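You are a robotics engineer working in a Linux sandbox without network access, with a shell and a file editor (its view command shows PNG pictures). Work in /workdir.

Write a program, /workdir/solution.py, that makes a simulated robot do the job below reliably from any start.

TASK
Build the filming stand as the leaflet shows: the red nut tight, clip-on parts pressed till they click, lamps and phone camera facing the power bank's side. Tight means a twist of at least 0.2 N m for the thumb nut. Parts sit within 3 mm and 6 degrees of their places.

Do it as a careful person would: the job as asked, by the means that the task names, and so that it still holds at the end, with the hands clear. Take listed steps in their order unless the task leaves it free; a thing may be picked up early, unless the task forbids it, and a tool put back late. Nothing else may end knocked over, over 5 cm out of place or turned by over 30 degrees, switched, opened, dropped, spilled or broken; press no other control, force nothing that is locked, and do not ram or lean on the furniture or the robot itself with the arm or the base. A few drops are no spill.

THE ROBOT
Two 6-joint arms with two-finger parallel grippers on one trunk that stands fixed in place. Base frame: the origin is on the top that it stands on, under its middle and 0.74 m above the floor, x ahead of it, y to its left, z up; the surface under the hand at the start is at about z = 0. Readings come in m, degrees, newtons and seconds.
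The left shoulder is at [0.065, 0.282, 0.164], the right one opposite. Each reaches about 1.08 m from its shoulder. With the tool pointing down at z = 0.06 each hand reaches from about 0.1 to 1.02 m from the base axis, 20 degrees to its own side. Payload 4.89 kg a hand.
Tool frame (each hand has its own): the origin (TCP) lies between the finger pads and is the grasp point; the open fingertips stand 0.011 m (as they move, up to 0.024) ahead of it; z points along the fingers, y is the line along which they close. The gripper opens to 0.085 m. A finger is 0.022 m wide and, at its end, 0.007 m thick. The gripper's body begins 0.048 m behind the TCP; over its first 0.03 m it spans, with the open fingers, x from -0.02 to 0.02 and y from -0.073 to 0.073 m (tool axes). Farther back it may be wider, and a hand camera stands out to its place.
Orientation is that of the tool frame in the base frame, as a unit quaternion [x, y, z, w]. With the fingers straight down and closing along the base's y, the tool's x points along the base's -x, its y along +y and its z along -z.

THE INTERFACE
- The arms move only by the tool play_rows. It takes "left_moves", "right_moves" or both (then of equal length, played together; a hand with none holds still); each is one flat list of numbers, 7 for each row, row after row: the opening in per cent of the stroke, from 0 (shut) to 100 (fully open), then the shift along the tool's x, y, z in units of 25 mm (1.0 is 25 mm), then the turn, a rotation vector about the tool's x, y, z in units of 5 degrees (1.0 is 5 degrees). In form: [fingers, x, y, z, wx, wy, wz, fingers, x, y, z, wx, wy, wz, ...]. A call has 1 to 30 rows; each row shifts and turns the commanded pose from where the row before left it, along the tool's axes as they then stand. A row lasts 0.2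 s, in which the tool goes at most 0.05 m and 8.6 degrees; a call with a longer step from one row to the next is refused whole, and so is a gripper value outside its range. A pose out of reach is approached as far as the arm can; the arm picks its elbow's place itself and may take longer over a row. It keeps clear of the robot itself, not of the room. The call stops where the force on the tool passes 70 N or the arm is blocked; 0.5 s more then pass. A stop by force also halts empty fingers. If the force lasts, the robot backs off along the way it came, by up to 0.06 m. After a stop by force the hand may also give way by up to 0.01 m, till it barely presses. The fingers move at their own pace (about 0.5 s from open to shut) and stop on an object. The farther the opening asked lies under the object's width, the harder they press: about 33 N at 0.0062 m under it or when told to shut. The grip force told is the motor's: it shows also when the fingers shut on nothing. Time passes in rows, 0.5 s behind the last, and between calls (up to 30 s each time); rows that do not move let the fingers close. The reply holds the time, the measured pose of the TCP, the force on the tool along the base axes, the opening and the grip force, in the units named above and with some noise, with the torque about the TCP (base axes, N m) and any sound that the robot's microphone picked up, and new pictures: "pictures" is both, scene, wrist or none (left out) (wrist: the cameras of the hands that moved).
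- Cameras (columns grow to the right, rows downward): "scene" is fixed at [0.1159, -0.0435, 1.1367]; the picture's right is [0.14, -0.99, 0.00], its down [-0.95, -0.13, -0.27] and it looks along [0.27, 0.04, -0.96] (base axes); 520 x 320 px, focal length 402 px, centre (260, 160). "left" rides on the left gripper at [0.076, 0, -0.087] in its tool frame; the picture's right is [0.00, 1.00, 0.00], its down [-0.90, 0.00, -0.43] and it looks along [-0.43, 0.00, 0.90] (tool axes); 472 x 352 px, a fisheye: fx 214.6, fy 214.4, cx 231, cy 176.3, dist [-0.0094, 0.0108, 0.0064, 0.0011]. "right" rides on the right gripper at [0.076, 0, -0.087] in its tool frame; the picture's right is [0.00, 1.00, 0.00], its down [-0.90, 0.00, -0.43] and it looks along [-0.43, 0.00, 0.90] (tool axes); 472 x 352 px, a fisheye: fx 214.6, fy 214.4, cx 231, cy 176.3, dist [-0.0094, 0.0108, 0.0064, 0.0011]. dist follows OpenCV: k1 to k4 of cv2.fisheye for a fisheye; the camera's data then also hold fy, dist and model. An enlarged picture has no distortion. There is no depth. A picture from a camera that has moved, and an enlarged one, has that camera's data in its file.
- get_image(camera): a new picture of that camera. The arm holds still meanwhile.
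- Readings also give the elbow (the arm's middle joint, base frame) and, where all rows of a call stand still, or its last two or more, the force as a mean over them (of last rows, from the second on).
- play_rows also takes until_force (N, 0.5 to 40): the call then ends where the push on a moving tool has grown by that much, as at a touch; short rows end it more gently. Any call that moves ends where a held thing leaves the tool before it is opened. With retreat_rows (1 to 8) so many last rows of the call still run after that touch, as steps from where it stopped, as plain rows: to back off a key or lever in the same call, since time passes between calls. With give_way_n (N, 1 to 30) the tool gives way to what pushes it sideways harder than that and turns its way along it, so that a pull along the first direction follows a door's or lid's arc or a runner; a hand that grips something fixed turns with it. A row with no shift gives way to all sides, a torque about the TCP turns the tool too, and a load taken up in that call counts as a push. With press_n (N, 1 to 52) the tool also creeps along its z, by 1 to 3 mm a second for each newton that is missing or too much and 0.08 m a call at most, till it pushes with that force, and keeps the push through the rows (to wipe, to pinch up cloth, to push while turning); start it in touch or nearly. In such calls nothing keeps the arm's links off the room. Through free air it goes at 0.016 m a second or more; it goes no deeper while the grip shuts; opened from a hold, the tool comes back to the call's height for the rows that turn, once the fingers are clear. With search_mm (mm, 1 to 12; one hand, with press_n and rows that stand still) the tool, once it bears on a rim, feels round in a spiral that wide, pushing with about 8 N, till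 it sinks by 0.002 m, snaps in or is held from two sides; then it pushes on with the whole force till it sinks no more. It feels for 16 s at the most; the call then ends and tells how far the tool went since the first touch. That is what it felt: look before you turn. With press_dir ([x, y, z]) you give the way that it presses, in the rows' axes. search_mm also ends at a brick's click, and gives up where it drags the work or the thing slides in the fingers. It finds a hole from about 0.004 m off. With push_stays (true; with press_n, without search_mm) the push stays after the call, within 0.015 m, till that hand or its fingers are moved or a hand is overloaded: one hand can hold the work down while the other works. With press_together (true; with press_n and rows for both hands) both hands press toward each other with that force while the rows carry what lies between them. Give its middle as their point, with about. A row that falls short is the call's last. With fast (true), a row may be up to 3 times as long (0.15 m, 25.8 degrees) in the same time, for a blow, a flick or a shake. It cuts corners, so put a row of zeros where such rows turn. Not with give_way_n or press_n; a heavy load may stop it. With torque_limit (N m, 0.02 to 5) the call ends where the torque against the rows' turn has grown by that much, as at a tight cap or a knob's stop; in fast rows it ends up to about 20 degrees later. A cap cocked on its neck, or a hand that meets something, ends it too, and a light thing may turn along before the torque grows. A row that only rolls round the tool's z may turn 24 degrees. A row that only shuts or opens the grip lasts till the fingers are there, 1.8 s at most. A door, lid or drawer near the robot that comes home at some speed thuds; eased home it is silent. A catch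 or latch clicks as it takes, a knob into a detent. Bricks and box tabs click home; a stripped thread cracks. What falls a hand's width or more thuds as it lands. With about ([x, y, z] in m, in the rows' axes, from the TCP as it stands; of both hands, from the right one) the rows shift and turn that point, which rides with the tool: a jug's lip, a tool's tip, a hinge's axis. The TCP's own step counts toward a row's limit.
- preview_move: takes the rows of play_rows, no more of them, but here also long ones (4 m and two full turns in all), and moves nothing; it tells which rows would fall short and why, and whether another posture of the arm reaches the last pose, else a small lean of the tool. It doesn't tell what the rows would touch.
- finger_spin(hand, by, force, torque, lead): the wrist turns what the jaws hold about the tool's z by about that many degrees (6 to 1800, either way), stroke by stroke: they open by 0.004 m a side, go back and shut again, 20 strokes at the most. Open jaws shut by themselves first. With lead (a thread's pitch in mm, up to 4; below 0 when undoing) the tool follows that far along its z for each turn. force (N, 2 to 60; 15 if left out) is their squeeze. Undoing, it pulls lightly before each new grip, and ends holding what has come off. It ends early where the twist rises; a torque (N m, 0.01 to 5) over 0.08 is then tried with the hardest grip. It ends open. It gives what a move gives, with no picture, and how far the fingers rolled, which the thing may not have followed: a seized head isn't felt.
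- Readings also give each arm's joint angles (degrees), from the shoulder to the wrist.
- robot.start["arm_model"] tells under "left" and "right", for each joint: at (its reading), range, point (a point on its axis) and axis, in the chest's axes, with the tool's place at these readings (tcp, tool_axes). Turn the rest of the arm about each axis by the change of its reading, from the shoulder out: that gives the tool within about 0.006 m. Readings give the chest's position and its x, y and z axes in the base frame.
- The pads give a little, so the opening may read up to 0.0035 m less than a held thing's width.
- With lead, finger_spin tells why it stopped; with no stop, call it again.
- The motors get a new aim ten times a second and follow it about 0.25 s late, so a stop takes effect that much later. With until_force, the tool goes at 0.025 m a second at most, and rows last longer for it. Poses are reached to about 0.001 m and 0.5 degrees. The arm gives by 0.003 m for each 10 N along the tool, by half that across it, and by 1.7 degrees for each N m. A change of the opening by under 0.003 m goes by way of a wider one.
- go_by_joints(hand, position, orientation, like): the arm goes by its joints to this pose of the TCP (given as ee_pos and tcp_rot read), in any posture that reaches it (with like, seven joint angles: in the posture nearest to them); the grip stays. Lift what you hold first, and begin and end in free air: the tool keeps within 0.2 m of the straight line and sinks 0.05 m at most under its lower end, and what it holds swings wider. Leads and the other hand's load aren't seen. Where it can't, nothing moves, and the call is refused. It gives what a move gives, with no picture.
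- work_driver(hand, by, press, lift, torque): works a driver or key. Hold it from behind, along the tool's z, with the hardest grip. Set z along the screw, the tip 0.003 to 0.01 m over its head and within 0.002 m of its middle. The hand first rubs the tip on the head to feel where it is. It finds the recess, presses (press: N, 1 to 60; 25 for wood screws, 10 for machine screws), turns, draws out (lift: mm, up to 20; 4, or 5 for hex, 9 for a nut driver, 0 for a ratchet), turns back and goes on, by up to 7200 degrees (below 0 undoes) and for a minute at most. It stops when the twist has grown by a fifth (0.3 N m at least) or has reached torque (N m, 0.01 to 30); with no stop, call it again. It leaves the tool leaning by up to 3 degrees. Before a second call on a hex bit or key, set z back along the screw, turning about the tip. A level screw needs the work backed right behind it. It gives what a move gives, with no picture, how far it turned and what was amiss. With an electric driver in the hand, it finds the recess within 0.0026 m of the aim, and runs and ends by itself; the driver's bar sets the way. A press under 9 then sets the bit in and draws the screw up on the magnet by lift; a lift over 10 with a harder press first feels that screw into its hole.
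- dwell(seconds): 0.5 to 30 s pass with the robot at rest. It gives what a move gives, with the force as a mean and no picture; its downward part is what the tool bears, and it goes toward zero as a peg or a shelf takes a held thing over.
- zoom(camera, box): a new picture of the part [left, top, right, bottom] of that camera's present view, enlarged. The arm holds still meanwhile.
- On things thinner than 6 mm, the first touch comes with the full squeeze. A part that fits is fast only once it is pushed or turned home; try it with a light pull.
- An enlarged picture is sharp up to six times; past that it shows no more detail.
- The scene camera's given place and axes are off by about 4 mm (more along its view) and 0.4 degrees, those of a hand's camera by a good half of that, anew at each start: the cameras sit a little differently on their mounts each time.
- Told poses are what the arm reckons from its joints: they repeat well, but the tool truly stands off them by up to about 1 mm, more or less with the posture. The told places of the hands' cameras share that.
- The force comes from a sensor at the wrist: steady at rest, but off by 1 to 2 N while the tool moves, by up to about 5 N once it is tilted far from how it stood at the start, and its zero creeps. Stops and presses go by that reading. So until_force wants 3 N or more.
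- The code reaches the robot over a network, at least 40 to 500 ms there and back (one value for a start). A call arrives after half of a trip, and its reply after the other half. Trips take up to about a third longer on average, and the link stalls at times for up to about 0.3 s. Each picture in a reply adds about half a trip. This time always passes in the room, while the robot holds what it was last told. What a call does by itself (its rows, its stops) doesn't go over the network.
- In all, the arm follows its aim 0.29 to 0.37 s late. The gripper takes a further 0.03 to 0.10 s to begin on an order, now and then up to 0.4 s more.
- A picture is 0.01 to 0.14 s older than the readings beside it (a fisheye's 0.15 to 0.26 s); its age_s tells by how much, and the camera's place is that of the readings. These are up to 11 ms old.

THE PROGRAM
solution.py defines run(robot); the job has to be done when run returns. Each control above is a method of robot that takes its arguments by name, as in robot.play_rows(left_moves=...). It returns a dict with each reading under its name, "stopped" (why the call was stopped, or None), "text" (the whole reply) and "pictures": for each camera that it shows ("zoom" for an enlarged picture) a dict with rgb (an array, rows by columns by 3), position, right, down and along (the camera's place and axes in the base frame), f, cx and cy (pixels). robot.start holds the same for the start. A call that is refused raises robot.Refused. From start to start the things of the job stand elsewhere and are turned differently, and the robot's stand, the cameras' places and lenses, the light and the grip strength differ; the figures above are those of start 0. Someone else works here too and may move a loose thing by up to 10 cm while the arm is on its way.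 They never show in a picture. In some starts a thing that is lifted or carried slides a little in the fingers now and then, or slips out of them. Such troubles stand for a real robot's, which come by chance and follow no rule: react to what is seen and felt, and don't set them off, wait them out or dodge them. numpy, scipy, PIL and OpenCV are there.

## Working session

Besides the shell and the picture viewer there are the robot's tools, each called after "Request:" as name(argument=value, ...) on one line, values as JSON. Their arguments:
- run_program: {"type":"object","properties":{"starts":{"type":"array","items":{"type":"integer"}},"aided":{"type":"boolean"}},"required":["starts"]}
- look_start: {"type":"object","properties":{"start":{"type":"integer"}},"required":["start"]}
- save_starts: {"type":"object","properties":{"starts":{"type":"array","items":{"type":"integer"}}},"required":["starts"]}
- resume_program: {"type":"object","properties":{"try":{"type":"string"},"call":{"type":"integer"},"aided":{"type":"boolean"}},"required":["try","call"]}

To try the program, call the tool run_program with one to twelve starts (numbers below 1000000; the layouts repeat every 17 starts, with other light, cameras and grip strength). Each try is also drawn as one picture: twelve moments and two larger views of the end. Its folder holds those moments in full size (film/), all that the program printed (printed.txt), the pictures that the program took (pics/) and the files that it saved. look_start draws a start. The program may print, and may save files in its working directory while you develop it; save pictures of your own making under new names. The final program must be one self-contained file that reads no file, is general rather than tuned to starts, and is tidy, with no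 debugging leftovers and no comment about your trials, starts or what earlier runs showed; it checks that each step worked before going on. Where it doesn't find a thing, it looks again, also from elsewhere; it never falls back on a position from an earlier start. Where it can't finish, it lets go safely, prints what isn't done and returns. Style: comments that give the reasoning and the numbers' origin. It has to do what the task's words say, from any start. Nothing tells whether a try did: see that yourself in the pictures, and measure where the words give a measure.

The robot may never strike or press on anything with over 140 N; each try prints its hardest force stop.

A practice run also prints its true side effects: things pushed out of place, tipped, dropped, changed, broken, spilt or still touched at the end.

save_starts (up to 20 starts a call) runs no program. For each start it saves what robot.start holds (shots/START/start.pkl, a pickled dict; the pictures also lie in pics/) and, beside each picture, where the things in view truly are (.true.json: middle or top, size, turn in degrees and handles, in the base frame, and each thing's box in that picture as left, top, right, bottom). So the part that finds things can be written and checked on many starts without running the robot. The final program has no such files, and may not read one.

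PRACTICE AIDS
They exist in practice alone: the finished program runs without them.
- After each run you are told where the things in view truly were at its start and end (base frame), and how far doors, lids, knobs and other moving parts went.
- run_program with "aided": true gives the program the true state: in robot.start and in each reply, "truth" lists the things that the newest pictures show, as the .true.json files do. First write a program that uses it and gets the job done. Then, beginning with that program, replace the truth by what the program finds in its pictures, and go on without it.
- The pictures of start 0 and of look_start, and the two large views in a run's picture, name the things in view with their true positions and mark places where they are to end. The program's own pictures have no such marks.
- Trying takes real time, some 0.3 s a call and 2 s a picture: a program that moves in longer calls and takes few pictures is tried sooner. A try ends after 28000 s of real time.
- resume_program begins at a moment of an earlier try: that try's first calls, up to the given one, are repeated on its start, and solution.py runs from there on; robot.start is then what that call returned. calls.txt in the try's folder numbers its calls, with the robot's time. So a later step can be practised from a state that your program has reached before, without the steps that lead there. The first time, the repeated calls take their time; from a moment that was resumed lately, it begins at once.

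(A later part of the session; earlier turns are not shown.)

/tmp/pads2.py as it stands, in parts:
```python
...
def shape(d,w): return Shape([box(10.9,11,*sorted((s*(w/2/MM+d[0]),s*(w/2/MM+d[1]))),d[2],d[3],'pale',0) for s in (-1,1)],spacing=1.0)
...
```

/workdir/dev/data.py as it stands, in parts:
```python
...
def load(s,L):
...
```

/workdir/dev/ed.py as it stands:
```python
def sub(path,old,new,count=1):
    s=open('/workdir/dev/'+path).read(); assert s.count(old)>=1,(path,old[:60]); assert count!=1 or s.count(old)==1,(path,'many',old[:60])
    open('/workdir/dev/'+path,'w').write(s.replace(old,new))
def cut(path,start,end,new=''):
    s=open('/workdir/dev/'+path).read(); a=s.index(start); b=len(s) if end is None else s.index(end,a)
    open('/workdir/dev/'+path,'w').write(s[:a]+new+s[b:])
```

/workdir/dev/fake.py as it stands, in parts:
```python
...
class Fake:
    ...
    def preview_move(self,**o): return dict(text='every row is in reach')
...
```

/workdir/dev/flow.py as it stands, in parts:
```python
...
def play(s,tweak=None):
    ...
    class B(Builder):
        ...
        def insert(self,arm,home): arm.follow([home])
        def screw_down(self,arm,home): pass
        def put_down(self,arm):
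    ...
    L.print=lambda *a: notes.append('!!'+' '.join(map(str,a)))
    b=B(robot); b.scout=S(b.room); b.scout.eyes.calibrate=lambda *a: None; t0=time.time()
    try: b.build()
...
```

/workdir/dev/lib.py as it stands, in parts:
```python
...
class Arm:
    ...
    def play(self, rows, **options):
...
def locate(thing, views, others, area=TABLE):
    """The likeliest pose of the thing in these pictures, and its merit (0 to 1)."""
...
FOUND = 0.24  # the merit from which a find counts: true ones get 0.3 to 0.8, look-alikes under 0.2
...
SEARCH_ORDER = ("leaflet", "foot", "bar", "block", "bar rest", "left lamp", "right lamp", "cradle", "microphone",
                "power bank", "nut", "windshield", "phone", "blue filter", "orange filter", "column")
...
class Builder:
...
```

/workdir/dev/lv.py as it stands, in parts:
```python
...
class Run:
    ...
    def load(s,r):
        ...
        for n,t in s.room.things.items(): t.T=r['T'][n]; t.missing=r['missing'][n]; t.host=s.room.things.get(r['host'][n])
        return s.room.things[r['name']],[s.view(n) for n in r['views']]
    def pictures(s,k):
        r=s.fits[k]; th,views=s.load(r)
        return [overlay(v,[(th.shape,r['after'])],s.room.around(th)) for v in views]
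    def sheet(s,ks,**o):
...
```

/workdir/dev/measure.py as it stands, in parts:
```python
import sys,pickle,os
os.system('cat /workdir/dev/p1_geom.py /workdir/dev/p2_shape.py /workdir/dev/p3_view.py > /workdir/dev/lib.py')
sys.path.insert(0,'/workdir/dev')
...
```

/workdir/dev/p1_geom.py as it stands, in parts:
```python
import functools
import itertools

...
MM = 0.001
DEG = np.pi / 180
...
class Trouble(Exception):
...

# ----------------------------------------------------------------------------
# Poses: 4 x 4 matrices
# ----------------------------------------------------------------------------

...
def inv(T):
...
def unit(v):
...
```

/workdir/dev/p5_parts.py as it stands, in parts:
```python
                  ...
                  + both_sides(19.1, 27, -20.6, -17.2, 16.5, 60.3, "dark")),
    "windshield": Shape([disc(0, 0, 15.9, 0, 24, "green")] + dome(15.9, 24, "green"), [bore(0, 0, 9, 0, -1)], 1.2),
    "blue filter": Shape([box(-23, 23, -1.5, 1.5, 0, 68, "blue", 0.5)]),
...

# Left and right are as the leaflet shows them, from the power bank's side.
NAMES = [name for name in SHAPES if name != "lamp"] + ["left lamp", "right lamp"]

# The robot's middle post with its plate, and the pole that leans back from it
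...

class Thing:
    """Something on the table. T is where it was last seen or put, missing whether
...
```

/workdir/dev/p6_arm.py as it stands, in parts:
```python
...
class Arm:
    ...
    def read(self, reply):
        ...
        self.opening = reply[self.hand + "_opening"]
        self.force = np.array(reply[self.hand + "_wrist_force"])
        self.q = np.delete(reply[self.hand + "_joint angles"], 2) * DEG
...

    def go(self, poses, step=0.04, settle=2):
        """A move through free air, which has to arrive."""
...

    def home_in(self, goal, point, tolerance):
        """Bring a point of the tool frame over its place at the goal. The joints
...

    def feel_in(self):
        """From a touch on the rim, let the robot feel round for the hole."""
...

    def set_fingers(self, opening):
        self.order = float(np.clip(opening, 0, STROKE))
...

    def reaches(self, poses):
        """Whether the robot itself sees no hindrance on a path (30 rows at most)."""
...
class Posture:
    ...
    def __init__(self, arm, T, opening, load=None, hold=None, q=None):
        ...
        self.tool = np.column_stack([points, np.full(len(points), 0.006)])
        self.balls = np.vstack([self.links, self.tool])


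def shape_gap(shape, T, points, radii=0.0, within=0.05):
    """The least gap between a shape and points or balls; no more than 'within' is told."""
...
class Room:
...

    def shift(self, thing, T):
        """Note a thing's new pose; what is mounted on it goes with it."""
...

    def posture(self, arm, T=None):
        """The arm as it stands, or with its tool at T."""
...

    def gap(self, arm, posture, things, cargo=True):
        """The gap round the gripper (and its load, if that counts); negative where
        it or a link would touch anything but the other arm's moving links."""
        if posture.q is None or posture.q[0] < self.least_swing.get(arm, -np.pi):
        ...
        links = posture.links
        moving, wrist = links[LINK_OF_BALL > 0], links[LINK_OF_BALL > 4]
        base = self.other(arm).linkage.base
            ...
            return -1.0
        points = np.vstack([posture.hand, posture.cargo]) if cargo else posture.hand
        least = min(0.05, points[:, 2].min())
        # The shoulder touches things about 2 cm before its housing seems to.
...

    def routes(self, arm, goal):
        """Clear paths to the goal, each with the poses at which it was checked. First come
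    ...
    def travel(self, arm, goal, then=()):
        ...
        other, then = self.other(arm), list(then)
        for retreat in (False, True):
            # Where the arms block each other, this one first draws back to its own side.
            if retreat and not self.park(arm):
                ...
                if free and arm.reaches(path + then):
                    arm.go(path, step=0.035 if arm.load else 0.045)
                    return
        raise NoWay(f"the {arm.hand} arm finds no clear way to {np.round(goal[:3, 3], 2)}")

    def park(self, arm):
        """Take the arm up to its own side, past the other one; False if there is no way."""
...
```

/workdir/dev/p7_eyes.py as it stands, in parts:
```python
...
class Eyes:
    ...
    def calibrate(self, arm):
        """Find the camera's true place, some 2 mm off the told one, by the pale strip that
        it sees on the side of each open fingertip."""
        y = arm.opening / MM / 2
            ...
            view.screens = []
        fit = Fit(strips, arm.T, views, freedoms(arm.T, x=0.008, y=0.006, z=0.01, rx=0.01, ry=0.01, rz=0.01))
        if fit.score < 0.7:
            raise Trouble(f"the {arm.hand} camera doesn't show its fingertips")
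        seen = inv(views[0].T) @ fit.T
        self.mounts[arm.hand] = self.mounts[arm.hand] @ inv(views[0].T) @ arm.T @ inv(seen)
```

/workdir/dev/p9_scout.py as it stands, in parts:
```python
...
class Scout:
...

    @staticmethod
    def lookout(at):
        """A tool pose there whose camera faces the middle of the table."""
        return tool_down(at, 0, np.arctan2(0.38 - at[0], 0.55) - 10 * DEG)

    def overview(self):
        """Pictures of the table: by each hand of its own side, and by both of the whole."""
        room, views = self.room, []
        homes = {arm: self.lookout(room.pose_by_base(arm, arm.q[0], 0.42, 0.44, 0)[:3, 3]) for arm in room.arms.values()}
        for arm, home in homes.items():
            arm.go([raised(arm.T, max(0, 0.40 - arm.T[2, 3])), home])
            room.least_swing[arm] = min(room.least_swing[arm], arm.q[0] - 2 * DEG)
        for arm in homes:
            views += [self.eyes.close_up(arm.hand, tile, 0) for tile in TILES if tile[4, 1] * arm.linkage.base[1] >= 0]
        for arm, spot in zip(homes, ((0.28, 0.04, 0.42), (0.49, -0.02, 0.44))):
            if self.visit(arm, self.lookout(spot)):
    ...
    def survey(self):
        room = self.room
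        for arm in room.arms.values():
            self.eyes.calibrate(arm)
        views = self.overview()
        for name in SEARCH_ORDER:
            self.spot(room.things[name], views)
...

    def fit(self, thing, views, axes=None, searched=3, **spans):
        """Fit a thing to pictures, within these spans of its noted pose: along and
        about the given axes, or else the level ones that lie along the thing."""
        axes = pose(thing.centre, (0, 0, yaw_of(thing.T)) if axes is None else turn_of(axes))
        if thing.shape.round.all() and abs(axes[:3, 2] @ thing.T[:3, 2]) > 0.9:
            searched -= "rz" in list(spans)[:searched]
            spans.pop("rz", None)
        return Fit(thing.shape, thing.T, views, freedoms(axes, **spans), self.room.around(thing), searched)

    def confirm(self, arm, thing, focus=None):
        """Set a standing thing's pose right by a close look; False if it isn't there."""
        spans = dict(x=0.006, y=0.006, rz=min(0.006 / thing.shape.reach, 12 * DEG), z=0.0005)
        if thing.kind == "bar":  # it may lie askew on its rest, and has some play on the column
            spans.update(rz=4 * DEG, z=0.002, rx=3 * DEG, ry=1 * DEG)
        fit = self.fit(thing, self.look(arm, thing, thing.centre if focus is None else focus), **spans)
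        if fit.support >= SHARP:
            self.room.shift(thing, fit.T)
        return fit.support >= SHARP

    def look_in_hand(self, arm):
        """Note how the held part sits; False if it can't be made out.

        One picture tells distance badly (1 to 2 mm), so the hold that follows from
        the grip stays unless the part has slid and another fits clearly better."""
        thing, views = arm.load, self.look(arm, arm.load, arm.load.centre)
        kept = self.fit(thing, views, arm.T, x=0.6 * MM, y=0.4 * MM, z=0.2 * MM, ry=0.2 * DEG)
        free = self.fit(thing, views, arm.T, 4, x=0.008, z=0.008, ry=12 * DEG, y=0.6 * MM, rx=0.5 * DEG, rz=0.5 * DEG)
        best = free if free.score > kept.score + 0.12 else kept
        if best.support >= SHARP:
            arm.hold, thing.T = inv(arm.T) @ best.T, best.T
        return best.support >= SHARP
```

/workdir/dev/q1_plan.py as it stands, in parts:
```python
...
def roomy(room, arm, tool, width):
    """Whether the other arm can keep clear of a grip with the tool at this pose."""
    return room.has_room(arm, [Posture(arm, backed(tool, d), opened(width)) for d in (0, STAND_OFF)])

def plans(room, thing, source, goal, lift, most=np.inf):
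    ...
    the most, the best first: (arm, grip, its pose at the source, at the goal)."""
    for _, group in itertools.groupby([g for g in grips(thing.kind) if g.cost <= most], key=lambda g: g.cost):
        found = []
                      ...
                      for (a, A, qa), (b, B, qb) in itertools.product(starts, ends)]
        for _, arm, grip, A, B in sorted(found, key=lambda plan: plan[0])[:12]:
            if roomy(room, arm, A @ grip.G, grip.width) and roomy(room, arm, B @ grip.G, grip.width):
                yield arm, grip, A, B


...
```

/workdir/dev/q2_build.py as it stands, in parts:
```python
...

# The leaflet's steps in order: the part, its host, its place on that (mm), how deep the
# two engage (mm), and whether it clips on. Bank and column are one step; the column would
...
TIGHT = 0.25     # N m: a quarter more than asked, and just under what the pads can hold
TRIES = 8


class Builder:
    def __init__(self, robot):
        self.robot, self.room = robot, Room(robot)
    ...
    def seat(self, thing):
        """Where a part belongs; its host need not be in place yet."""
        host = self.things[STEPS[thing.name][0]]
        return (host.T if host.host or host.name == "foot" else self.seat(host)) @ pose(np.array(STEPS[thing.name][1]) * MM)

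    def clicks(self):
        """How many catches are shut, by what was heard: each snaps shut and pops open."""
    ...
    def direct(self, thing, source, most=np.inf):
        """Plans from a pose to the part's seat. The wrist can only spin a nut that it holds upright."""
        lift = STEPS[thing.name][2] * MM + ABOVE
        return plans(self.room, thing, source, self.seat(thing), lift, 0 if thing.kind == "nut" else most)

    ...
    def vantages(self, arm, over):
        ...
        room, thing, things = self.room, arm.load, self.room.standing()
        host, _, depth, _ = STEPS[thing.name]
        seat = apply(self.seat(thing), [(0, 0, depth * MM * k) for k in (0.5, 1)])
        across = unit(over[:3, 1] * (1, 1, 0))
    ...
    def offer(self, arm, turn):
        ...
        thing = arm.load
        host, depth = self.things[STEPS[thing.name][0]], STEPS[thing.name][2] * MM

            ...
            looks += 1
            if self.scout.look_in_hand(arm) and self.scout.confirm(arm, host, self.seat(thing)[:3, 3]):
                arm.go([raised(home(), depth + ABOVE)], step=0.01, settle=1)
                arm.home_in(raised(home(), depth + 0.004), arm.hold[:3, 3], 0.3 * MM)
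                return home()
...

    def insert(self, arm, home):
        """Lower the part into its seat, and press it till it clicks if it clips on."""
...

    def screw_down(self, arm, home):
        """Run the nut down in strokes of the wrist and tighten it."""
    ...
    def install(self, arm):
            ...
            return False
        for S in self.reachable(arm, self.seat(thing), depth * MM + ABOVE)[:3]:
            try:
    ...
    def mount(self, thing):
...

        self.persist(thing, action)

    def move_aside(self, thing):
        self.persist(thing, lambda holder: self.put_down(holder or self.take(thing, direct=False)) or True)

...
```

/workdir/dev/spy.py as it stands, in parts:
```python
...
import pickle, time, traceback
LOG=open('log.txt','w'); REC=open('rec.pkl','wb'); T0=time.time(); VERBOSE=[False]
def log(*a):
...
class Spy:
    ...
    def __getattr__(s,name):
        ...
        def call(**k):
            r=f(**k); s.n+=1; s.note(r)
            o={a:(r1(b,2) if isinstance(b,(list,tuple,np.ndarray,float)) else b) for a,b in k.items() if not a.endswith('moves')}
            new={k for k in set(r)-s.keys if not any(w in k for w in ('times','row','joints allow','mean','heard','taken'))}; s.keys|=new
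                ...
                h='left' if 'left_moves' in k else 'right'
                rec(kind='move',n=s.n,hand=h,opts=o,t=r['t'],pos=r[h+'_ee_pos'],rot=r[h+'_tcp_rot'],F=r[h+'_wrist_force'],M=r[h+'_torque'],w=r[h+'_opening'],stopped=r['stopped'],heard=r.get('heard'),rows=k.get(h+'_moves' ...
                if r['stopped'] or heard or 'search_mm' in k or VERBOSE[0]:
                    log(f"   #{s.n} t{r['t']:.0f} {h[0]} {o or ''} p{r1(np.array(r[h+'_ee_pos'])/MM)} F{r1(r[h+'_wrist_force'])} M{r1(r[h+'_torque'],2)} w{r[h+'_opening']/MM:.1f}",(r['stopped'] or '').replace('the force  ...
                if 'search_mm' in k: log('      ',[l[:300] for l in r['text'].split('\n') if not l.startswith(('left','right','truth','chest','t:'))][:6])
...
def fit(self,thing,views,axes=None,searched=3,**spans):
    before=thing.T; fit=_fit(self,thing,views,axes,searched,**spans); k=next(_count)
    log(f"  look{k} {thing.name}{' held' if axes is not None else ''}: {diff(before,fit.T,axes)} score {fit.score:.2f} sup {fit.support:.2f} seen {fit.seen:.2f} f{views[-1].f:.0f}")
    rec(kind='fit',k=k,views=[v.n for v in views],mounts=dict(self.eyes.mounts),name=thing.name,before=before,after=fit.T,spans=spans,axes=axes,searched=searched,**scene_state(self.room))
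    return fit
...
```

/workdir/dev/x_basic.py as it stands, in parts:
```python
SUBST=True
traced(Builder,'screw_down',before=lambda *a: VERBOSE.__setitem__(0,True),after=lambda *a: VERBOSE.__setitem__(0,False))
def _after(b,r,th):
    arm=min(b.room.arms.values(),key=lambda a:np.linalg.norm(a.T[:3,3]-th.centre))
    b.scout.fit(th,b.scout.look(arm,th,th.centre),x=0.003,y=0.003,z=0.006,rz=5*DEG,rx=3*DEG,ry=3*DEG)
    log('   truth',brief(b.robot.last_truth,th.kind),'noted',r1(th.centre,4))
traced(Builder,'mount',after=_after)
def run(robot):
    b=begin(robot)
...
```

```bash
cd /workdir; cat > /tmp/e.py <<'EOF'
import sys; sys.path.insert(0,'/workdir/dev')
from ed import *
# --- calibration
cut('p7_eyes.py','        fit = Fit(strips, arm.T, views','        seen = inv(views[0].T)','''        # The rubber's edges beside the strips can be mistaken for theirs, so several distances are tried.
        ray = unit(arm.T[:3, 3] - views[0].eye)
        free = freedoms(arm.T, x=0.005, y=0.006, z=0.004, rx=0.01, ry=0.01, rz=0.01)
        fit = max((Fit(strips, moved(arm.T, d * MM * ray), views, free) for d in range(-8, 9, 4)), key=lambda f: f.score)
        if fit.score < 0.8:
            return False
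''')
sub('p7_eyes.py','''@ arm.T @ inv(seen)
''','''@ arm.T @ inv(seen)
        return True
''')
sub('p7_eyes.py','''it sees on the side of each open fingertip."""''','''it sees on the side of each open fingertip; False if these can't be made out."""''')
sub('p5_parts.py','''[disc(0, 0, 15.9, 0, 24, "green")] + dome(15.9, 24, "green")''','''[disc(0, 0, 16, 0, 24, "green")] + dome(16, 24, "green")''')
# --- STEPS move to the catalogue
sub('p5_parts.py','''# Left and right are as the leaflet shows them, from the power bank's side.
NAMES = [name for name in SHAPES if name != "lamp"] + ["left lamp", "right lamp"]
''','''# The leaflet's steps in order: the part, its host, its place on that, how deep the two engage,
# and whether it clips on. Bank and column are one step; the column would be in the hand's way.
# Left and right are as the leaflet shows them, from the power bank's side.
Step = collections.namedtuple("Step", "host place depth clips")
STEPS = {name: Step(host, np.array(place) * MM, depth * MM, clips) for name, host, place, depth, clips in (
    ("power bank", "foot", (0, -36, 16), 7, False),
    ("column", "foot", (0, 30, 16), 24, True),
    ("bar", "column", (0, -14, 110), 18, False),
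    ("nut", "bar", (0, 14, 8), 10, False),
    ("cradle", "bar", (0, -17, 8), 10, True),
    ("microphone", "bar", (60, 15, 8), 12, True),
    ("left lamp", "bar", (-122, 2, 8), 10, True),
    ("right lamp", "bar", (122, 2, 8), 10, True),
    ("windshield", "microphone", (0, 0, 51), 24, True),
    ("blue filter", "left lamp", (0, -15.1, 16.5), 50, False),
    ("orange filter", "right lamp", (0, -15.1, 16.5), 50, False),
    ("phone", "cradle", (0, 0, 15), 16, True))}
NAMES = ["leaflet", "foot", "block", "bar rest", *STEPS]
''')
sub('p1_geom.py','import functools\n','import collections\nimport functools\n')
cut('p5_parts.py','class Thing:',None,'''def kind_of(name):
    return "lamp" if name.endswith("lamp") else name


@functools.cache
def assembly(base, *names):
    """The shape of a thing with these parts mounted on it, in the leaflet's order."""
    if not names:
        return SHAPES[kind_of(base)]
    places, solids = {base: np.zeros(3)}, []
    for name in names:
        places[name] = places[STEPS[name].host] + STEPS[name].place
    for name, place in places.items():
        solids += [dict(s, lo=s["lo"] + place, hi=s["hi"] + place) for s in SHAPES[kind_of(name)].solids]
    return Shape(solids, spacing=2.0)


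class Thing:
    """Something on the table, if wanted as one with these parts on it. T is where it was last
    seen or put, missing whether it has to be looked for, host the thing that it is mounted on."""

    def __init__(self, name, *mounted):
        self.name, self.kind = name, kind_of(name)
        self.shape = assembly(name, *mounted)
        self.skin = self.shape.skin(0.006)
        self.T = self.host = None
        self.missing = True

    @property
    def points(self):
        return apply(self.T, self.skin)

    @property
    def centre(self):
        return apply(self.T, self.shape.centre)


''')
# --- arm
sub('p6_arm.py','''np.array(reply[self.hand + "_wrist_force"])''','''np.array(reply.get(self.hand + "_mean force", reply[self.hand + "_wrist_force"]))''')
cut('p6_arm.py','    def go(self, poses','    def home_in','''    def go(self, poses, step=0.04, settle=2, **options):
        """A move through free air, which has to arrive."""
        stopped = self.follow(poses, step, settle, **options)
        distance, angle = apart(self.T, poses[-1])
        if stopped or distance > 0.008 or angle > 4 * DEG:
            self.aim = self.T
            raise Trouble(f"the {self.hand} arm fell short by {distance / MM:.0f} mm ({stopped})")

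''')
cut('p6_arm.py','    def feel_in','    def set_fingers','')
cut('p6_arm.py','    def reaches(self','\n\n# ------','''    def preview(self, poses):
        """What the robot itself says of a path (30 rows at most)."""
        picks = np.unique(np.linspace(0, len(poses) - 1, 30).round().astype(int))
        moves = [float(v) for row in self.rows([poses[k] for k in picks]) for v in row]
        return self.robot.preview_move(**{self.hand + "_moves": moves})["text"]

    def reaches(self, poses):
        return "fall short" not in self.preview(poses)
''')
sub('p6_arm.py','''        self.balls = np.vstack([self.links, self.tool])
''','''        self.balls = np.vstack([self.links, self.tool])
        # The gap between the arm's two ends
        self.own_gap = ball_gap(np.vstack([self.links[LINK_OF_BALL > 4], self.tool]), self.links[LINK_OF_BALL < 3])
''')
cut('p6_arm.py','        moving, wrist = links','        points = np.vstack([posture.hand, posture.cargo]) if cargo','''        moving, reach = links[LINK_OF_BALL > 0], posture.balls
        base = self.other(arm).linkage.base
        other_base = np.array([[base[0], base[1], z, 0.066] for z in (0, 0.06, 0.12, 0.18)])
        # The wall stands behind the leaflet, and other furniture beyond the table's ends.
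        if (min(posture.own_gap, ball_gap(reach, other_base), (moving[:, 2] - moving[:, 3]).min()) < LINK_GAP
                or ball_gap(posture.tool, links[LINK_OF_BALL == 4]) < 0
                or (reach[:, 0] + reach[:, 3]).max() > 0.76 or (abs(reach[:, 1]) + reach[:, 3]).max() > 0.78):
            return -1.0
''')
sub('p6_arm.py','''        points = np.vstack([posture.hand, posture.cargo]) if cargo else posture.hand
''','''        points = np.vstack([posture.hand, posture.cargo])
''')
sub('p6_arm.py','''    def gap(self, arm, posture, things, cargo=True):
        """The gap round the gripper (and its load, if that counts); negative where
        it or a link would touch anything but the other arm's moving links."""''','''    def gap(self, arm, posture, things):
        """The gap round the gripper and its load; negative where they or
        a link would touch anything but the other arm's moving links."""''')
cut('p6_arm.py','    def shift(self','    def posture(self','''    def family(self, thing):
        """A thing and all that is mounted on it."""
        family = [thing]
        for name in STEPS:
            if self.things[name].host in family:
                family.append(self.things[name])
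        return family

    def whole(self, thing):
        """These as one thing."""
        whole = Thing(*(member.name for member in self.family(thing)))
        whole.T = thing.T
        return whole

    def shift(self, thing, T):
        """Note a thing's new pose; what is mounted on it goes with it."""
        for member in self.family(thing)[1:]:
            member.T = T @ inv(thing.T) @ member.T
        thing.T, thing.missing = T, False

''')
sub('p6_arm.py','''    def routes(self, arm, goal):''','''    def allows(self, arm, T):
        """Whether the robot's own guard, which keeps the hand 1 to 4 cm off the arm's
        base and the post, lets the tool come down to a pose, with 4 mm to spare."""
        posture = self.posture(arm, T)
        if posture.q is None:
            return False
        post = min(shape_gap(shape, at, posture.balls[:, :3], posture.balls[:, 3]) for shape, at in POST)
        bases = [np.array([[*other.linkage.base, 0.066]]) for other in self.arms.values()]
        if min(posture.own_gap, post, ball_gap(posture.tool, np.vstack(bases))) > 0.045:
            return True
        near = T @ pose((0, 0, -0.1))
        across = self.sweep(arm, arm.T, raised(near, max(0, 0.35 - near[2, 3]))) or []
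        towards = arm.linkage.base if posture.own_gap < post else np.zeros(3)
        path = across[::3] + across[-1:] + [near, T, moved(T, 0.004 * unit((towards - T[:3, 3]) * (1, 1, 0)))]
        return "robot's body" not in arm.preview(path)

    def routes(self, arm, goal):''')
sub('p6_arm.py','''        for retreat in (False, True):
''','''        for retreat in (False, True) if all(self.allows(arm, T) for T in [goal] + then[-1:]) else ():
''')
sub('p6_arm.py','''                    arm.go(path, step=0.035 if arm.load else 0.045)
                    return
''','''                    self.descend(arm, path)
                    return
''')
sub('p6_arm.py','''    def park(self, arm):''','''    @staticmethod
    def descend(arm, path):
        """Follow a route. A load comes down the last 8 cm gently, in case the stand has been moved."""
        if not arm.load:
            return arm.go(path, step=0.045)
        drop = max(apart(*path[-2:])[0], 0.08)
        arm.go(path[:-1] + [between(path[-1], path[-2], 0.08 / drop)], step=0.035, settle=1)
        arm.go(path[-1:], step=0.005, until_force=10)

    def park(self, arm):''')
# --- scout
sub('p9_scout.py','''        for arm in room.arms.values():
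            self.eyes.calibrate(arm)
        views = self.overview()
''','''        unsure = [arm for arm in room.arms.values() if not self.eyes.calibrate(arm)]
        views = self.overview(unsure)
''')
sub('p9_scout.py','''    def overview(self):
        """Pictures of the table: by each hand of its own side, and by both of the whole."""''','''    def overview(self, unsure):
        """Pictures of the table: by each hand of its own side, and by both of the whole.
        The unsure arms first look at their fingertips again, now against another background."""''')
sub('p9_scout.py','''arm.q[0] - 2 * DEG)
        for arm in homes:''','''arm.q[0] - 2 * DEG)
            if arm in unsure:
                self.eyes.calibrate(arm)
        for arm in homes:''')
cut('p9_scout.py','    def fit(self, thing',None,'''    def fit(self, thing, views, axes=None, searched=3, **spans):
        """Fit a thing to pictures, within these spans of its noted pose: along and
        about the given axes, or else the level ones that lie along the thing."""
        axes = pose(thing.centre, (0, 0, yaw_of(thing.T)) if axes is None else turn_of(axes))
        if thing.shape.round.all() and abs(axes[:3, 2] @ thing.T[:3, 2]) > 0.9:
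            searched -= "rz" in list(spans)[:searched]
            spans.pop("rz", None)
        noted = self.room.things[thing.name]
        others = self.room.around(*([thing] if thing is noted else self.room.family(noted)))
        return Fit(thing.shape, thing.T, views, freedoms(axes, **spans), others, searched)

    def confirm(self, arm, thing, focus=None):
        """Set a standing thing's pose right by a close look; False if it isn't there. A mounted
        part is found first as one with the bar or the foot, whose many edges rule out mix-ups."""
        base = thing
        while base.host and base.name != "bar":
            base = base.host
        whole = self.room.whole(base)
        views = self.look(arm, whole, thing.centre if focus is None else focus)
        spans = dict(x=0.006, y=0.006, rz=min(0.006 / whole.shape.reach, 12 * DEG), z=0.0005)
        if base.kind == "bar":  # it may lie askew on its rest, and has some play on the column
            spans.update(rz=4 * DEG, z=0.002, rx=3 * DEG, ry=1 * DEG)
        fit = self.fit(whole, views, **spans)
        if fit.support < SHARP:
            return False
        self.room.shift(base, fit.T)
        if base is not thing:
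            fit = self.fit(thing, views[-1:], x=0.0015, y=0.0015, rz=2 * DEG, z=0.0003)
            if fit.support >= SHARP:
                self.room.shift(thing, fit.T)
        return True

    def look_in_hand(self, arm):
        """Note how the held part sits; False if it can't be made out.

        One picture tells distance badly (1 to 2 mm), so the hold that follows from
        the grip stays unless the part has slid and another fits clearly better."""
        thing, views = arm.load, self.look(arm, arm.load, arm.load.centre)
        kept = self.fit(thing, views, arm.T, x=0.6 * MM, y=0.4 * MM, z=0.2 * MM, ry=0.2 * DEG)
        free = self.fit(thing, views, arm.T, 4, x=0.008, z=0.008, ry=12 * DEG, y=0.6 * MM, rx=0.5 * DEG, rz=0.5 * DEG)
        best = free if free.score > kept.score + 0.12 else kept
        if best.score >= SHARP:
            arm.hold, thing.T = inv(arm.T) @ best.T, best.T
        return best.score >= SHARP


''')
sub('q1_plan.py','''    """Whether the other arm can keep clear of a grip with the tool at this pose."""
    return room.has_room(arm, [Posture(arm, backed(tool, d), opened(width)) for d in (0, STAND_OFF)])''','''    """Whether the robot's body and the other arm leave room for a grip with the tool at this pose."""
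    postures = [Posture(arm, backed(tool, d), opened(width)) for d in (0, STAND_OFF)]
    return room.has_room(arm, postures) and room.allows(arm, tool)''')
sub('q1_plan.py','''key=lambda plan: plan[0])[:12]:
            if roomy(room, arm, A @ grip.G, grip.width) and roomy(room, arm, B @ grip.G, grip.width):
                yield arm, grip, A, B
''','''key=lambda plan: plan[0]):
            if has_room(arm, grip, A) and has_room(arm, grip, B):
                yield arm, grip, A, B
''')
sub('q1_plan.py','''    for _, group in itertools.groupby(''','''    known = {}

    def has_room(arm, grip, T):
        key = arm, grip, T.tobytes()
        if key not in known:
            known[key] = roomy(room, arm, T @ grip.G, grip.width)
        return known[key]

    for _, group in itertools.groupby(''')
# --- builder
cut('q2_build.py',"# The leaflet's steps in order",'ABOVE = ','')
sub('q2_build.py','''TRIES = 8
''','''TRIES = 8
# The sockets' 1 mm chamfers catch a part within 1.4 mm; these shifts (mm) cover all up to 4 mm.
PECKS = [(0, 0), (0, 1.2), (0, -1.2), (1.8, 0), (-1.8, 0), (1.5, 2.2), (-1.5, -2.2), (1.5, -2.2), (-1.5, 2.2),
         (3.4, 0.6), (-3.4, -0.6), (0, 3.4), (0, -3.4)]
''')
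cut('q2_build.py','''        host = self.things[STEPS[thing.name][0]]''','    def clicks','''        step = STEPS[thing.name]
        host = self.things[step.host]
        return (host.T if host.host or host.name == "foot" else self.seat(host)) @ pose(step.place)

''')
sub('q2_build.py','''        lift = STEPS[thing.name][2] * MM + ABOVE
''','''        lift = STEPS[thing.name].depth + ABOVE
''')
sub('q2_build.py','''        host, _, depth, _ = STEPS[thing.name]
        seat = apply(self.seat(thing), [(0, 0, depth * MM * k) for k in (0.5, 1)])''','''        host, _, depth, _ = STEPS[thing.name]
        seat = apply(self.seat(thing), [(0, 0, depth * k) for k in (0.5, 1)]) if depth < 0.03 else apply(self.seat(thing), [(0, 0, depth)])''')
sub('q2_build.py','''self.things[STEPS[thing.name][0]], STEPS[thing.name][2] * MM''','''self.things[STEPS[thing.name].host], STEPS[thing.name].depth''')
sub('q2_build.py','''self.scout.confirm(arm, host, self.seat(thing)[:3, 3]):''','''self.scout.confirm(arm, host, apply(self.seat(thing), (0, 0, 0.7 * depth))):''')
sub('q2_build.py','''raised(home(), depth + 0.004), arm.hold''','''raised(home(), depth + 0.005), arm.hold''')
cut('q2_build.py','    def insert(self','    def screw_down','''    def sink(self, arm, home, due):
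        """Let the hand down towards this height till so many catches are shut or it bears
        firmly, and ease off. Returns the height that was left.

        A sideways push of a few newtons on the bar springs the column's catch, so the hand
        gives way to it between steps, by a little less than the arm's own 0.15 mm a newton."""
        arm.follow([arm.aim], settle=2)
        rest, touch = arm.force, np.inf
        for _ in range(60):
            left, felt = arm.T[2, 3] - home, arm.force - rest
            # The catches take 3 to 8 N.
            if self.clicks() >= due or felt[2] > (16 if left < 0.004 and due < np.inf else 7) or left < -0.007:
                break
            aside = moved(arm.aim, felt * (1, 1, 0) * 0.12 * MM * (np.hypot(*felt[:2]) > 1))
            if felt[2] > 2 or left < 0.003 or left > touch - 0.0015:
                arm.follow([raised(aside, -0.5 * MM)], settle=3) if touch < np.inf or left < 0.003 else None
            if not (felt[2] > 2 and touch < np.inf or left < 0.003 or touch - 0.0015 < left < np.inf and touch < np.inf):
                pass
        return left

''')
cut('q2_build.py','    def sink(self','    def screw_down','''    def sink(self, arm, home, due):
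        """Let the hand down towards this height till so many catches are shut or it bears
        firmly, and ease off. Returns the height that was left.

        A sideways push of a few newtons on the bar springs the column's catch, so the hand
        gives way to it between steps, by a little less than the arm's own 0.15 mm a newton."""
        arm.follow([arm.aim], settle=2)
        rest, touch = arm.force, 1.0
        for _ in range(60):
            left, felt = arm.T[2, 3] - home, arm.force - rest
            # The catches take 3 to 8 N.
            if self.clicks() >= due or felt[2] > (16 if left < 0.004 and due < np.inf else 7) or left < -0.007:
                break
            aside = moved(arm.aim, felt * (1, 1, 0) * 0.12 * MM * (np.hypot(*felt[:2]) > 1))
            if felt[2] > 2.5 or left < 0.003 or abs(left - touch) < 0.0015:
                arm.follow([raised(aside, -0.5 * MM)], settle=3)
            elif arm.follow([raised(aside, -min(0.007, left - 0.002))], step=0.5 * MM, settle=3, until_force=3.5):
                touch = arm.T[2, 3] - home
                arm.follow([arm.aim], settle=2)
        arm.follow([raised(arm.aim, 0.25 * MM * max(felt[2] - 1, 0))])
        return left

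    def insert(self, arm, home):
        """Lower the part into its seat, and press it till it clicks if it clips on.
        Where it lands on the rim it is lifted and tried a little to the side."""
        thing, step, over = arm.load, STEPS[arm.load.name], arm.aim
        due = self.clicks() + 1 if step.clips else np.inf
        # Home is nearer than half way to the lowest ledge, that of the power bank's pocket or the
        # column's boss. The nut sinks by 2.4 mm onto the stud's tip; from there it has to be turned.
        near = {"nut": step.depth - 1.2 * MM, "power bank": 0.0035, "bar": 0.0035}.get(thing.name, step.depth / 3)
        for x, y in PECKS:
            arm.follow([moved(over, thing.T[:3, :3] @ (x, y, 0) * MM)])
            left = self.sink(arm, home[2, 3], due)
            if left < near:
                return
            arm.go([raised(arm.aim, over[2, 3] - arm.aim[2, 3])], step=0.003)
        arm.go([raised(over, ABOVE)], step=0.005)
        raise Trouble(f"the {thing.name} stopped {left / MM:.0f} mm short of its seat")

    def press(self, thing, due):
        """Push a mounted part home with the shut fingertips, on top of whatever sits on it."""
        room, found = self.room, []
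        points = room.whole(thing).points
        top = (*thing.T[:2, 3], points[np.hypot(*(points - thing.T[:3, 3])[:, :2].T) < 0.008, 2].max())
        for arm, yaw, tilt in itertools.product(room.arms.values(), range(0, 360, 30), (0, 20, -20)):
            at = tool_down(top, yaw * DEG, tilt * DEG) @ pose((0.011 * np.sign(tilt), 0, -fingertip(0)))
            postures = [Posture(arm, raised(at, h), 0) for h in (0.004, 0.012, 0.05)]
            gaps = [room.gap(arm, posture, room.standing()) for posture in postures]
            if min(gaps) > 0.002:
                effort = np.abs(postures[0].q - arm.q).max() + abs(tilt) / 10 - min(gaps[1:]) / MM
                found.append((effort, arm, at))
        for _, arm, at in sorted(found, key=lambda way: way[0])[:12]:
            arm.set_fingers(0)
            if self.scout.visit(arm, raised(at, 0.05)):
                arm.go([raised(at, 0.012)], step=0.005, until_force=5)
                self.sink(arm, at[2, 3], due)
                arm.go([raised(arm.aim, 0.05)], step=0.01)
                return

    def secure(self, suspects):
        """If a catch has not been heard to shut, or has sprung, press these parts in turn."""
        due = sum(step.clips for name, step in STEPS.items() if self.things[name].host)
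        for thing in suspects:
            if self.clicks() < due and thing.host and STEPS[thing.name].clips:
                self.press(thing, self.clicks() + 1)
        return self.clicks() >= due

''')
sub('q2_build.py','''depth * MM + ABOVE)[:3]''','''depth + ABOVE)[:3]''')
sub('q2_build.py','''        self.persist(thing, action)

    def move_aside''','''        self.persist(thing, action)
        self.secure([self.things["column"], thing])

    def move_aside''')
EOF
python3 /tmp/e.py 2>&1 | head -c 1500; dev/build.sh; python3 -c "
import sys; sys.path.insert(0,'dev'); import lib"; sed -i 's/b.scout.eyes.calibrate=lambda \*a: None/b.scout.eyes.calibrate=lambda *a: True/; s/def screw_down(self,arm,home): pass/def screw_down(self,arm,home): pass\n        def secure(self,s):\n            if PRESS: self.press(s[0],0) if s[0].host else 0; self.press(s[1],0) if STEPS[s[1].name].clips else 0\n        def sink(self,*a): notes.append("p")/; s/^LAY=/import os; PRESS=os.environ.get("PRESS")\nLAY=/' dev/flow.py; (PRESS=1 timeout 400 python3 dev/flow.py 0 4 2>&1 | head -c 2500) & (timeout 400 python3 dev/flow.py 5 12 9 2>&1 | head -c 2500); wait
```

```text
0 26s calls 410 power :l44 column:l36 p p bar:l56 p nut:r27 p cradle:r20 p p microp:r16 p p left l:l54 p p right :r54 p p windsh:l32 p p blue f:l3 p orange:l3 p phone:l8 p
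4 26s calls 415 power :r44 column:l36 p p bar:r56 p nut:l27 p cradle:l20/-45 p p microp:r16 p p left l:l54 p p right :r54 p p windsh:r32 p p blue f:l3 p orange:l3 p phone:l8 p
5 22s calls 322 power :l44 column:l36 nut:r27 DOWN bar:r56 nut:r27 cradle:l20 microp:r16 left l:l54 right :l54 windsh:r32 blue f:l3 orange:l3 phone:l8
12 20s calls 318 power :r44 column:r36 nut:r27/15 DOWN bar:l56 nut:r27 cradle:l20/-30 microp:r16 left l:r54 right :r54 windsh:r32 blue f:l3 orange:l3 phone:l8
9 19s calls 294 power :l44 column:l36 bar:r56 nut:r27 cradle:r20/30 microp:r16 left l:r54 right :r54 windsh:r32 blue f:l3 orange:r3 phone:l8
```

```bash
cd /workdir; cat > /tmp/e.py <<'EOF'
import sys; sys.path.insert(0,'/workdir/dev')
from ed import *
sub('q2_build.py','pose((0.011 * np.sign(tilt), 0, -fingertip(0)))','pose((-0.011 * np.sign(tilt), 0, -fingertip(0)))')
sub('q2_build.py',' if depth < 0.03 else apply(self.seat(thing), [(0, 0, depth)])','')
sub('spy.py',"            r=f(**k); s.n+=1; s.note(r)\n","            if time.time()-T0>LIMIT[0] or s.n>LIMIT[1]: raise TimeoutError(f'{time.time()-T0:.0f}s {s.n} calls')\n            r=f(**k); s.n+=1; s.note(r)\n")
sub('spy.py',"VERBOSE=[False]","VERBOSE=[False]; LIMIT=[3300,2200]")
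sub('spy.py',"F=r[h+'_wrist_force'],M=","F=r.get(h+'_mean force',r[h+'_wrist_force']),M=")
sub('spy.py',"F{r1(r[h+'_wrist_force'])}","F{r1(r.get(h+'_mean force',r[h+'_wrist_force']))}")
sub('spy.py',"name=thing.name,before=before,","name=thing.name,whole=thing is not self.room.things[thing.name],before=before,")
sub('spy.py',"""look{k} {thing.name}{' held' if axes is not None else ''}""","""look{k} {thing.name}{' held' if axes is not None else '+' if thing.shape is not self.room.things[thing.name].shape else ''}""")
sub('spy.py',"traced(Builder,'screw_down',before=lambda *a: VERBOSE.__setitem__(0,True),after=lambda *a: VERBOSE.__setitem__(0,False))","""_sink=Builder.sink
def sink(self,arm,home,due):
    trail=[]; play=arm.play; f0=[]
    def p(rows,**o):
        r=play(rows,**o)
        if not f0: f0.extend([arm.force,arm.T[:2,3]])
        else: trail.append(f"{(arm.T[2,3]-home)/MM:.1f}:"+','.join(f'{v:.0f}' for v in arm.force-f0[0]).replace('-0','0')+('T' if r['stopped'] else '')+(' '+str(r['heard']).upper() if r.get('heard') else ''))
        return r
    arm.play=p; QUIET[0]=True
    try: return _sink(self,arm,home,due)
    finally: del arm.play; QUIET[0]=False; log(f'   sink #{self.robot.n}',' '.join(trail),'drift',r1((arm.T[:2,3]-f0[1])/MM))
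Builder.sink=sink
traced(Builder,'press',before=lambda b,th,due: log('  PRESS',th.name))
traced(Builder,'secure',after=lambda b,r,*a: r or log('  *** NOT SECURE',b.clicks()))
traced(Eyes,'calibrate',after=lambda e,r,arm: log('  calib',r,r1(e.mounts[arm.hand][:3,3]/MM)))""")
sub('spy.py',"if r['stopped'] or heard or 'search_mm' in k or VERBOSE[0]:","if (r['stopped'] or heard or VERBOSE[0]) and not QUIET[0]:")
sub('spy.py',"LIMIT=[3300,2200]","LIMIT=[3300,2200]; QUIET=[False]")
sub('lv.py',"        return s.room.things[r['name']],[","        th=s.room.things[r['name']]\n        return s.room.whole(th) if r.get('whole') else th,[")
sub('lv.py',"s.room.around(th)) for v in views]","s.room.around(*s.room.family(s.room.things[th.name]) if r.get('whole') else [th])) for v in views]")
sub('spy.py',"""    b.scout.fit(th,b.scout.look(arm,th,th.centre),x=0.003,y=0.003,z=0.006,rz=5*DEG,rx=3*DEG,ry=3*DEG)
    log('   truth',brief(b.robot.last_truth,th.kind),'noted',r1(th.centre,4))
traced(Builder,'mount',after=_after)""","""    b.scout.fit(th,b.scout.look(arm,th,th.centre),x=0.003,y=0.003,z=0.006,rz=5*DEG,rx=3*DEG,ry=3*DEG)
    log('   truth',brief(b.robot.last_truth,th.kind),'noted',r1(th.centre,4))
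traced(Builder,'install',before=lambda b,arm: HELD.__setitem__(0,arm.load),after=lambda b,r,arm: r and _after(b,r,HELD[0]))
HELD=[None]""")
EOF
python3 /tmp/e.py; dev/build.sh dev/truth.py dev/spy.py dev/x_basic.py; python3 -m pyflakes solution.py 2>/dev/null | head; cat > dev/det.py <<'EOF'
"""det.py [sets]: the survey's detection on the saved views"""
import sys,time; sys.path.insert(0,'/workdir/dev')
import lib as L, data, numpy as np
from lib import *
SYM={'column':90,'cradle':180,'power bank':180,'blue filter':180,'orange filter':180,'bar rest':180}
def error(th,T,truth):
    ts=[truth['left lamp'],truth['right lamp']] if th.kind=='lamp' else [truth[th.name]]
    W=min(ts,key=lambda W:np.linalg.norm(W[:3,3]-T[:3,3])); sym=SYM.get(th.name,360)
    d=np.linalg.norm((apply(W,th.shape.centre)-apply(T,th.shape.centre)))/MM
    return d,0 if th.shape.round.all() else ((yaw_of(T)-yaw_of(W))/DEG+sym/2)%sym-sym/2,W
def test(s):
    room,scout,views,truth=data.load(s,L); t0=time.time(); line=[]; merits=[]
    for n in SEARCH_ORDER:
        th=room.things[n]; m,T=locate(th,views,room.around(th))[:2]
        if n not in truth: 
            if T is not None: room.shift(th,T)
            continue
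        d,a,W=error(th,T,truth) if T is not None else (999,0,truth[n])
        if d>(15 if n=='leaflet' else 4) or abs(a)>4 or m<FOUND: line.append(f'{n} {m:.2f} {d:.0f}mm {a:.0f}d')
        else: merits.append((round(float(m),2),n))
        room.shift(th,T if d<6 or n=='bar' else W)
    print(s,f'L{s%17} {time.time()-t0:.0f}s','; '.join(line),'| low',sorted(merits)[:2],flush=True)
if __name__=='__main__':
    for s in list(map(int,sys.argv[1:])) or data.ALL: test(s)
EOF
cp dev/lib.py /tmp/lib_snapshot.py; (OMP_NUM_THREADS=1 nice -n 19 timeout 3000 python3 dev/det.py > /tmp/det0.txt 2>&1 &) ; sleep 45; cat /tmp/det0.txt | head -c 600
```

```text
Traceback (most recent call last):
  File "/tmp/e.py", line 11, in <module>
    sub('spy.py',"traced(Builder,'screw_down',before=lambda *a: VERBOSE.__setitem__(0,True),after=lambda *a: VERBOSE.__setitem__(0,False))","""_sink=Builder.sink
    ~~~^^^^^^^^^^^^^^^^^^^^^^^^^^^^^^^^^^^^^^^^^^^^^^^^^^^^^^^^^^^^^^^^^^^^^^^^^^^^^^^^^^^^^^^^^^^^^^^^^^^^^^^^^^^^^^^^^^^^^^^^^^^^^^^^^^^^^^^^^^^^^^^^^^^^^^^^^^
  File "/workdir/dev/ed.py", line 2, in sub
    s=open('/workdir/dev/'+path).read(); assert s.count(old)>=1,(path,old[:60]); assert count!=1 or s.count(old)==1,(path,'many',old[:60])
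                                                ^^^^^^^^^^^^^^^
AssertionError: ('spy.py', "traced(Builder,'screw_down',before=lambda *a: VERBOSE.__seti")
```

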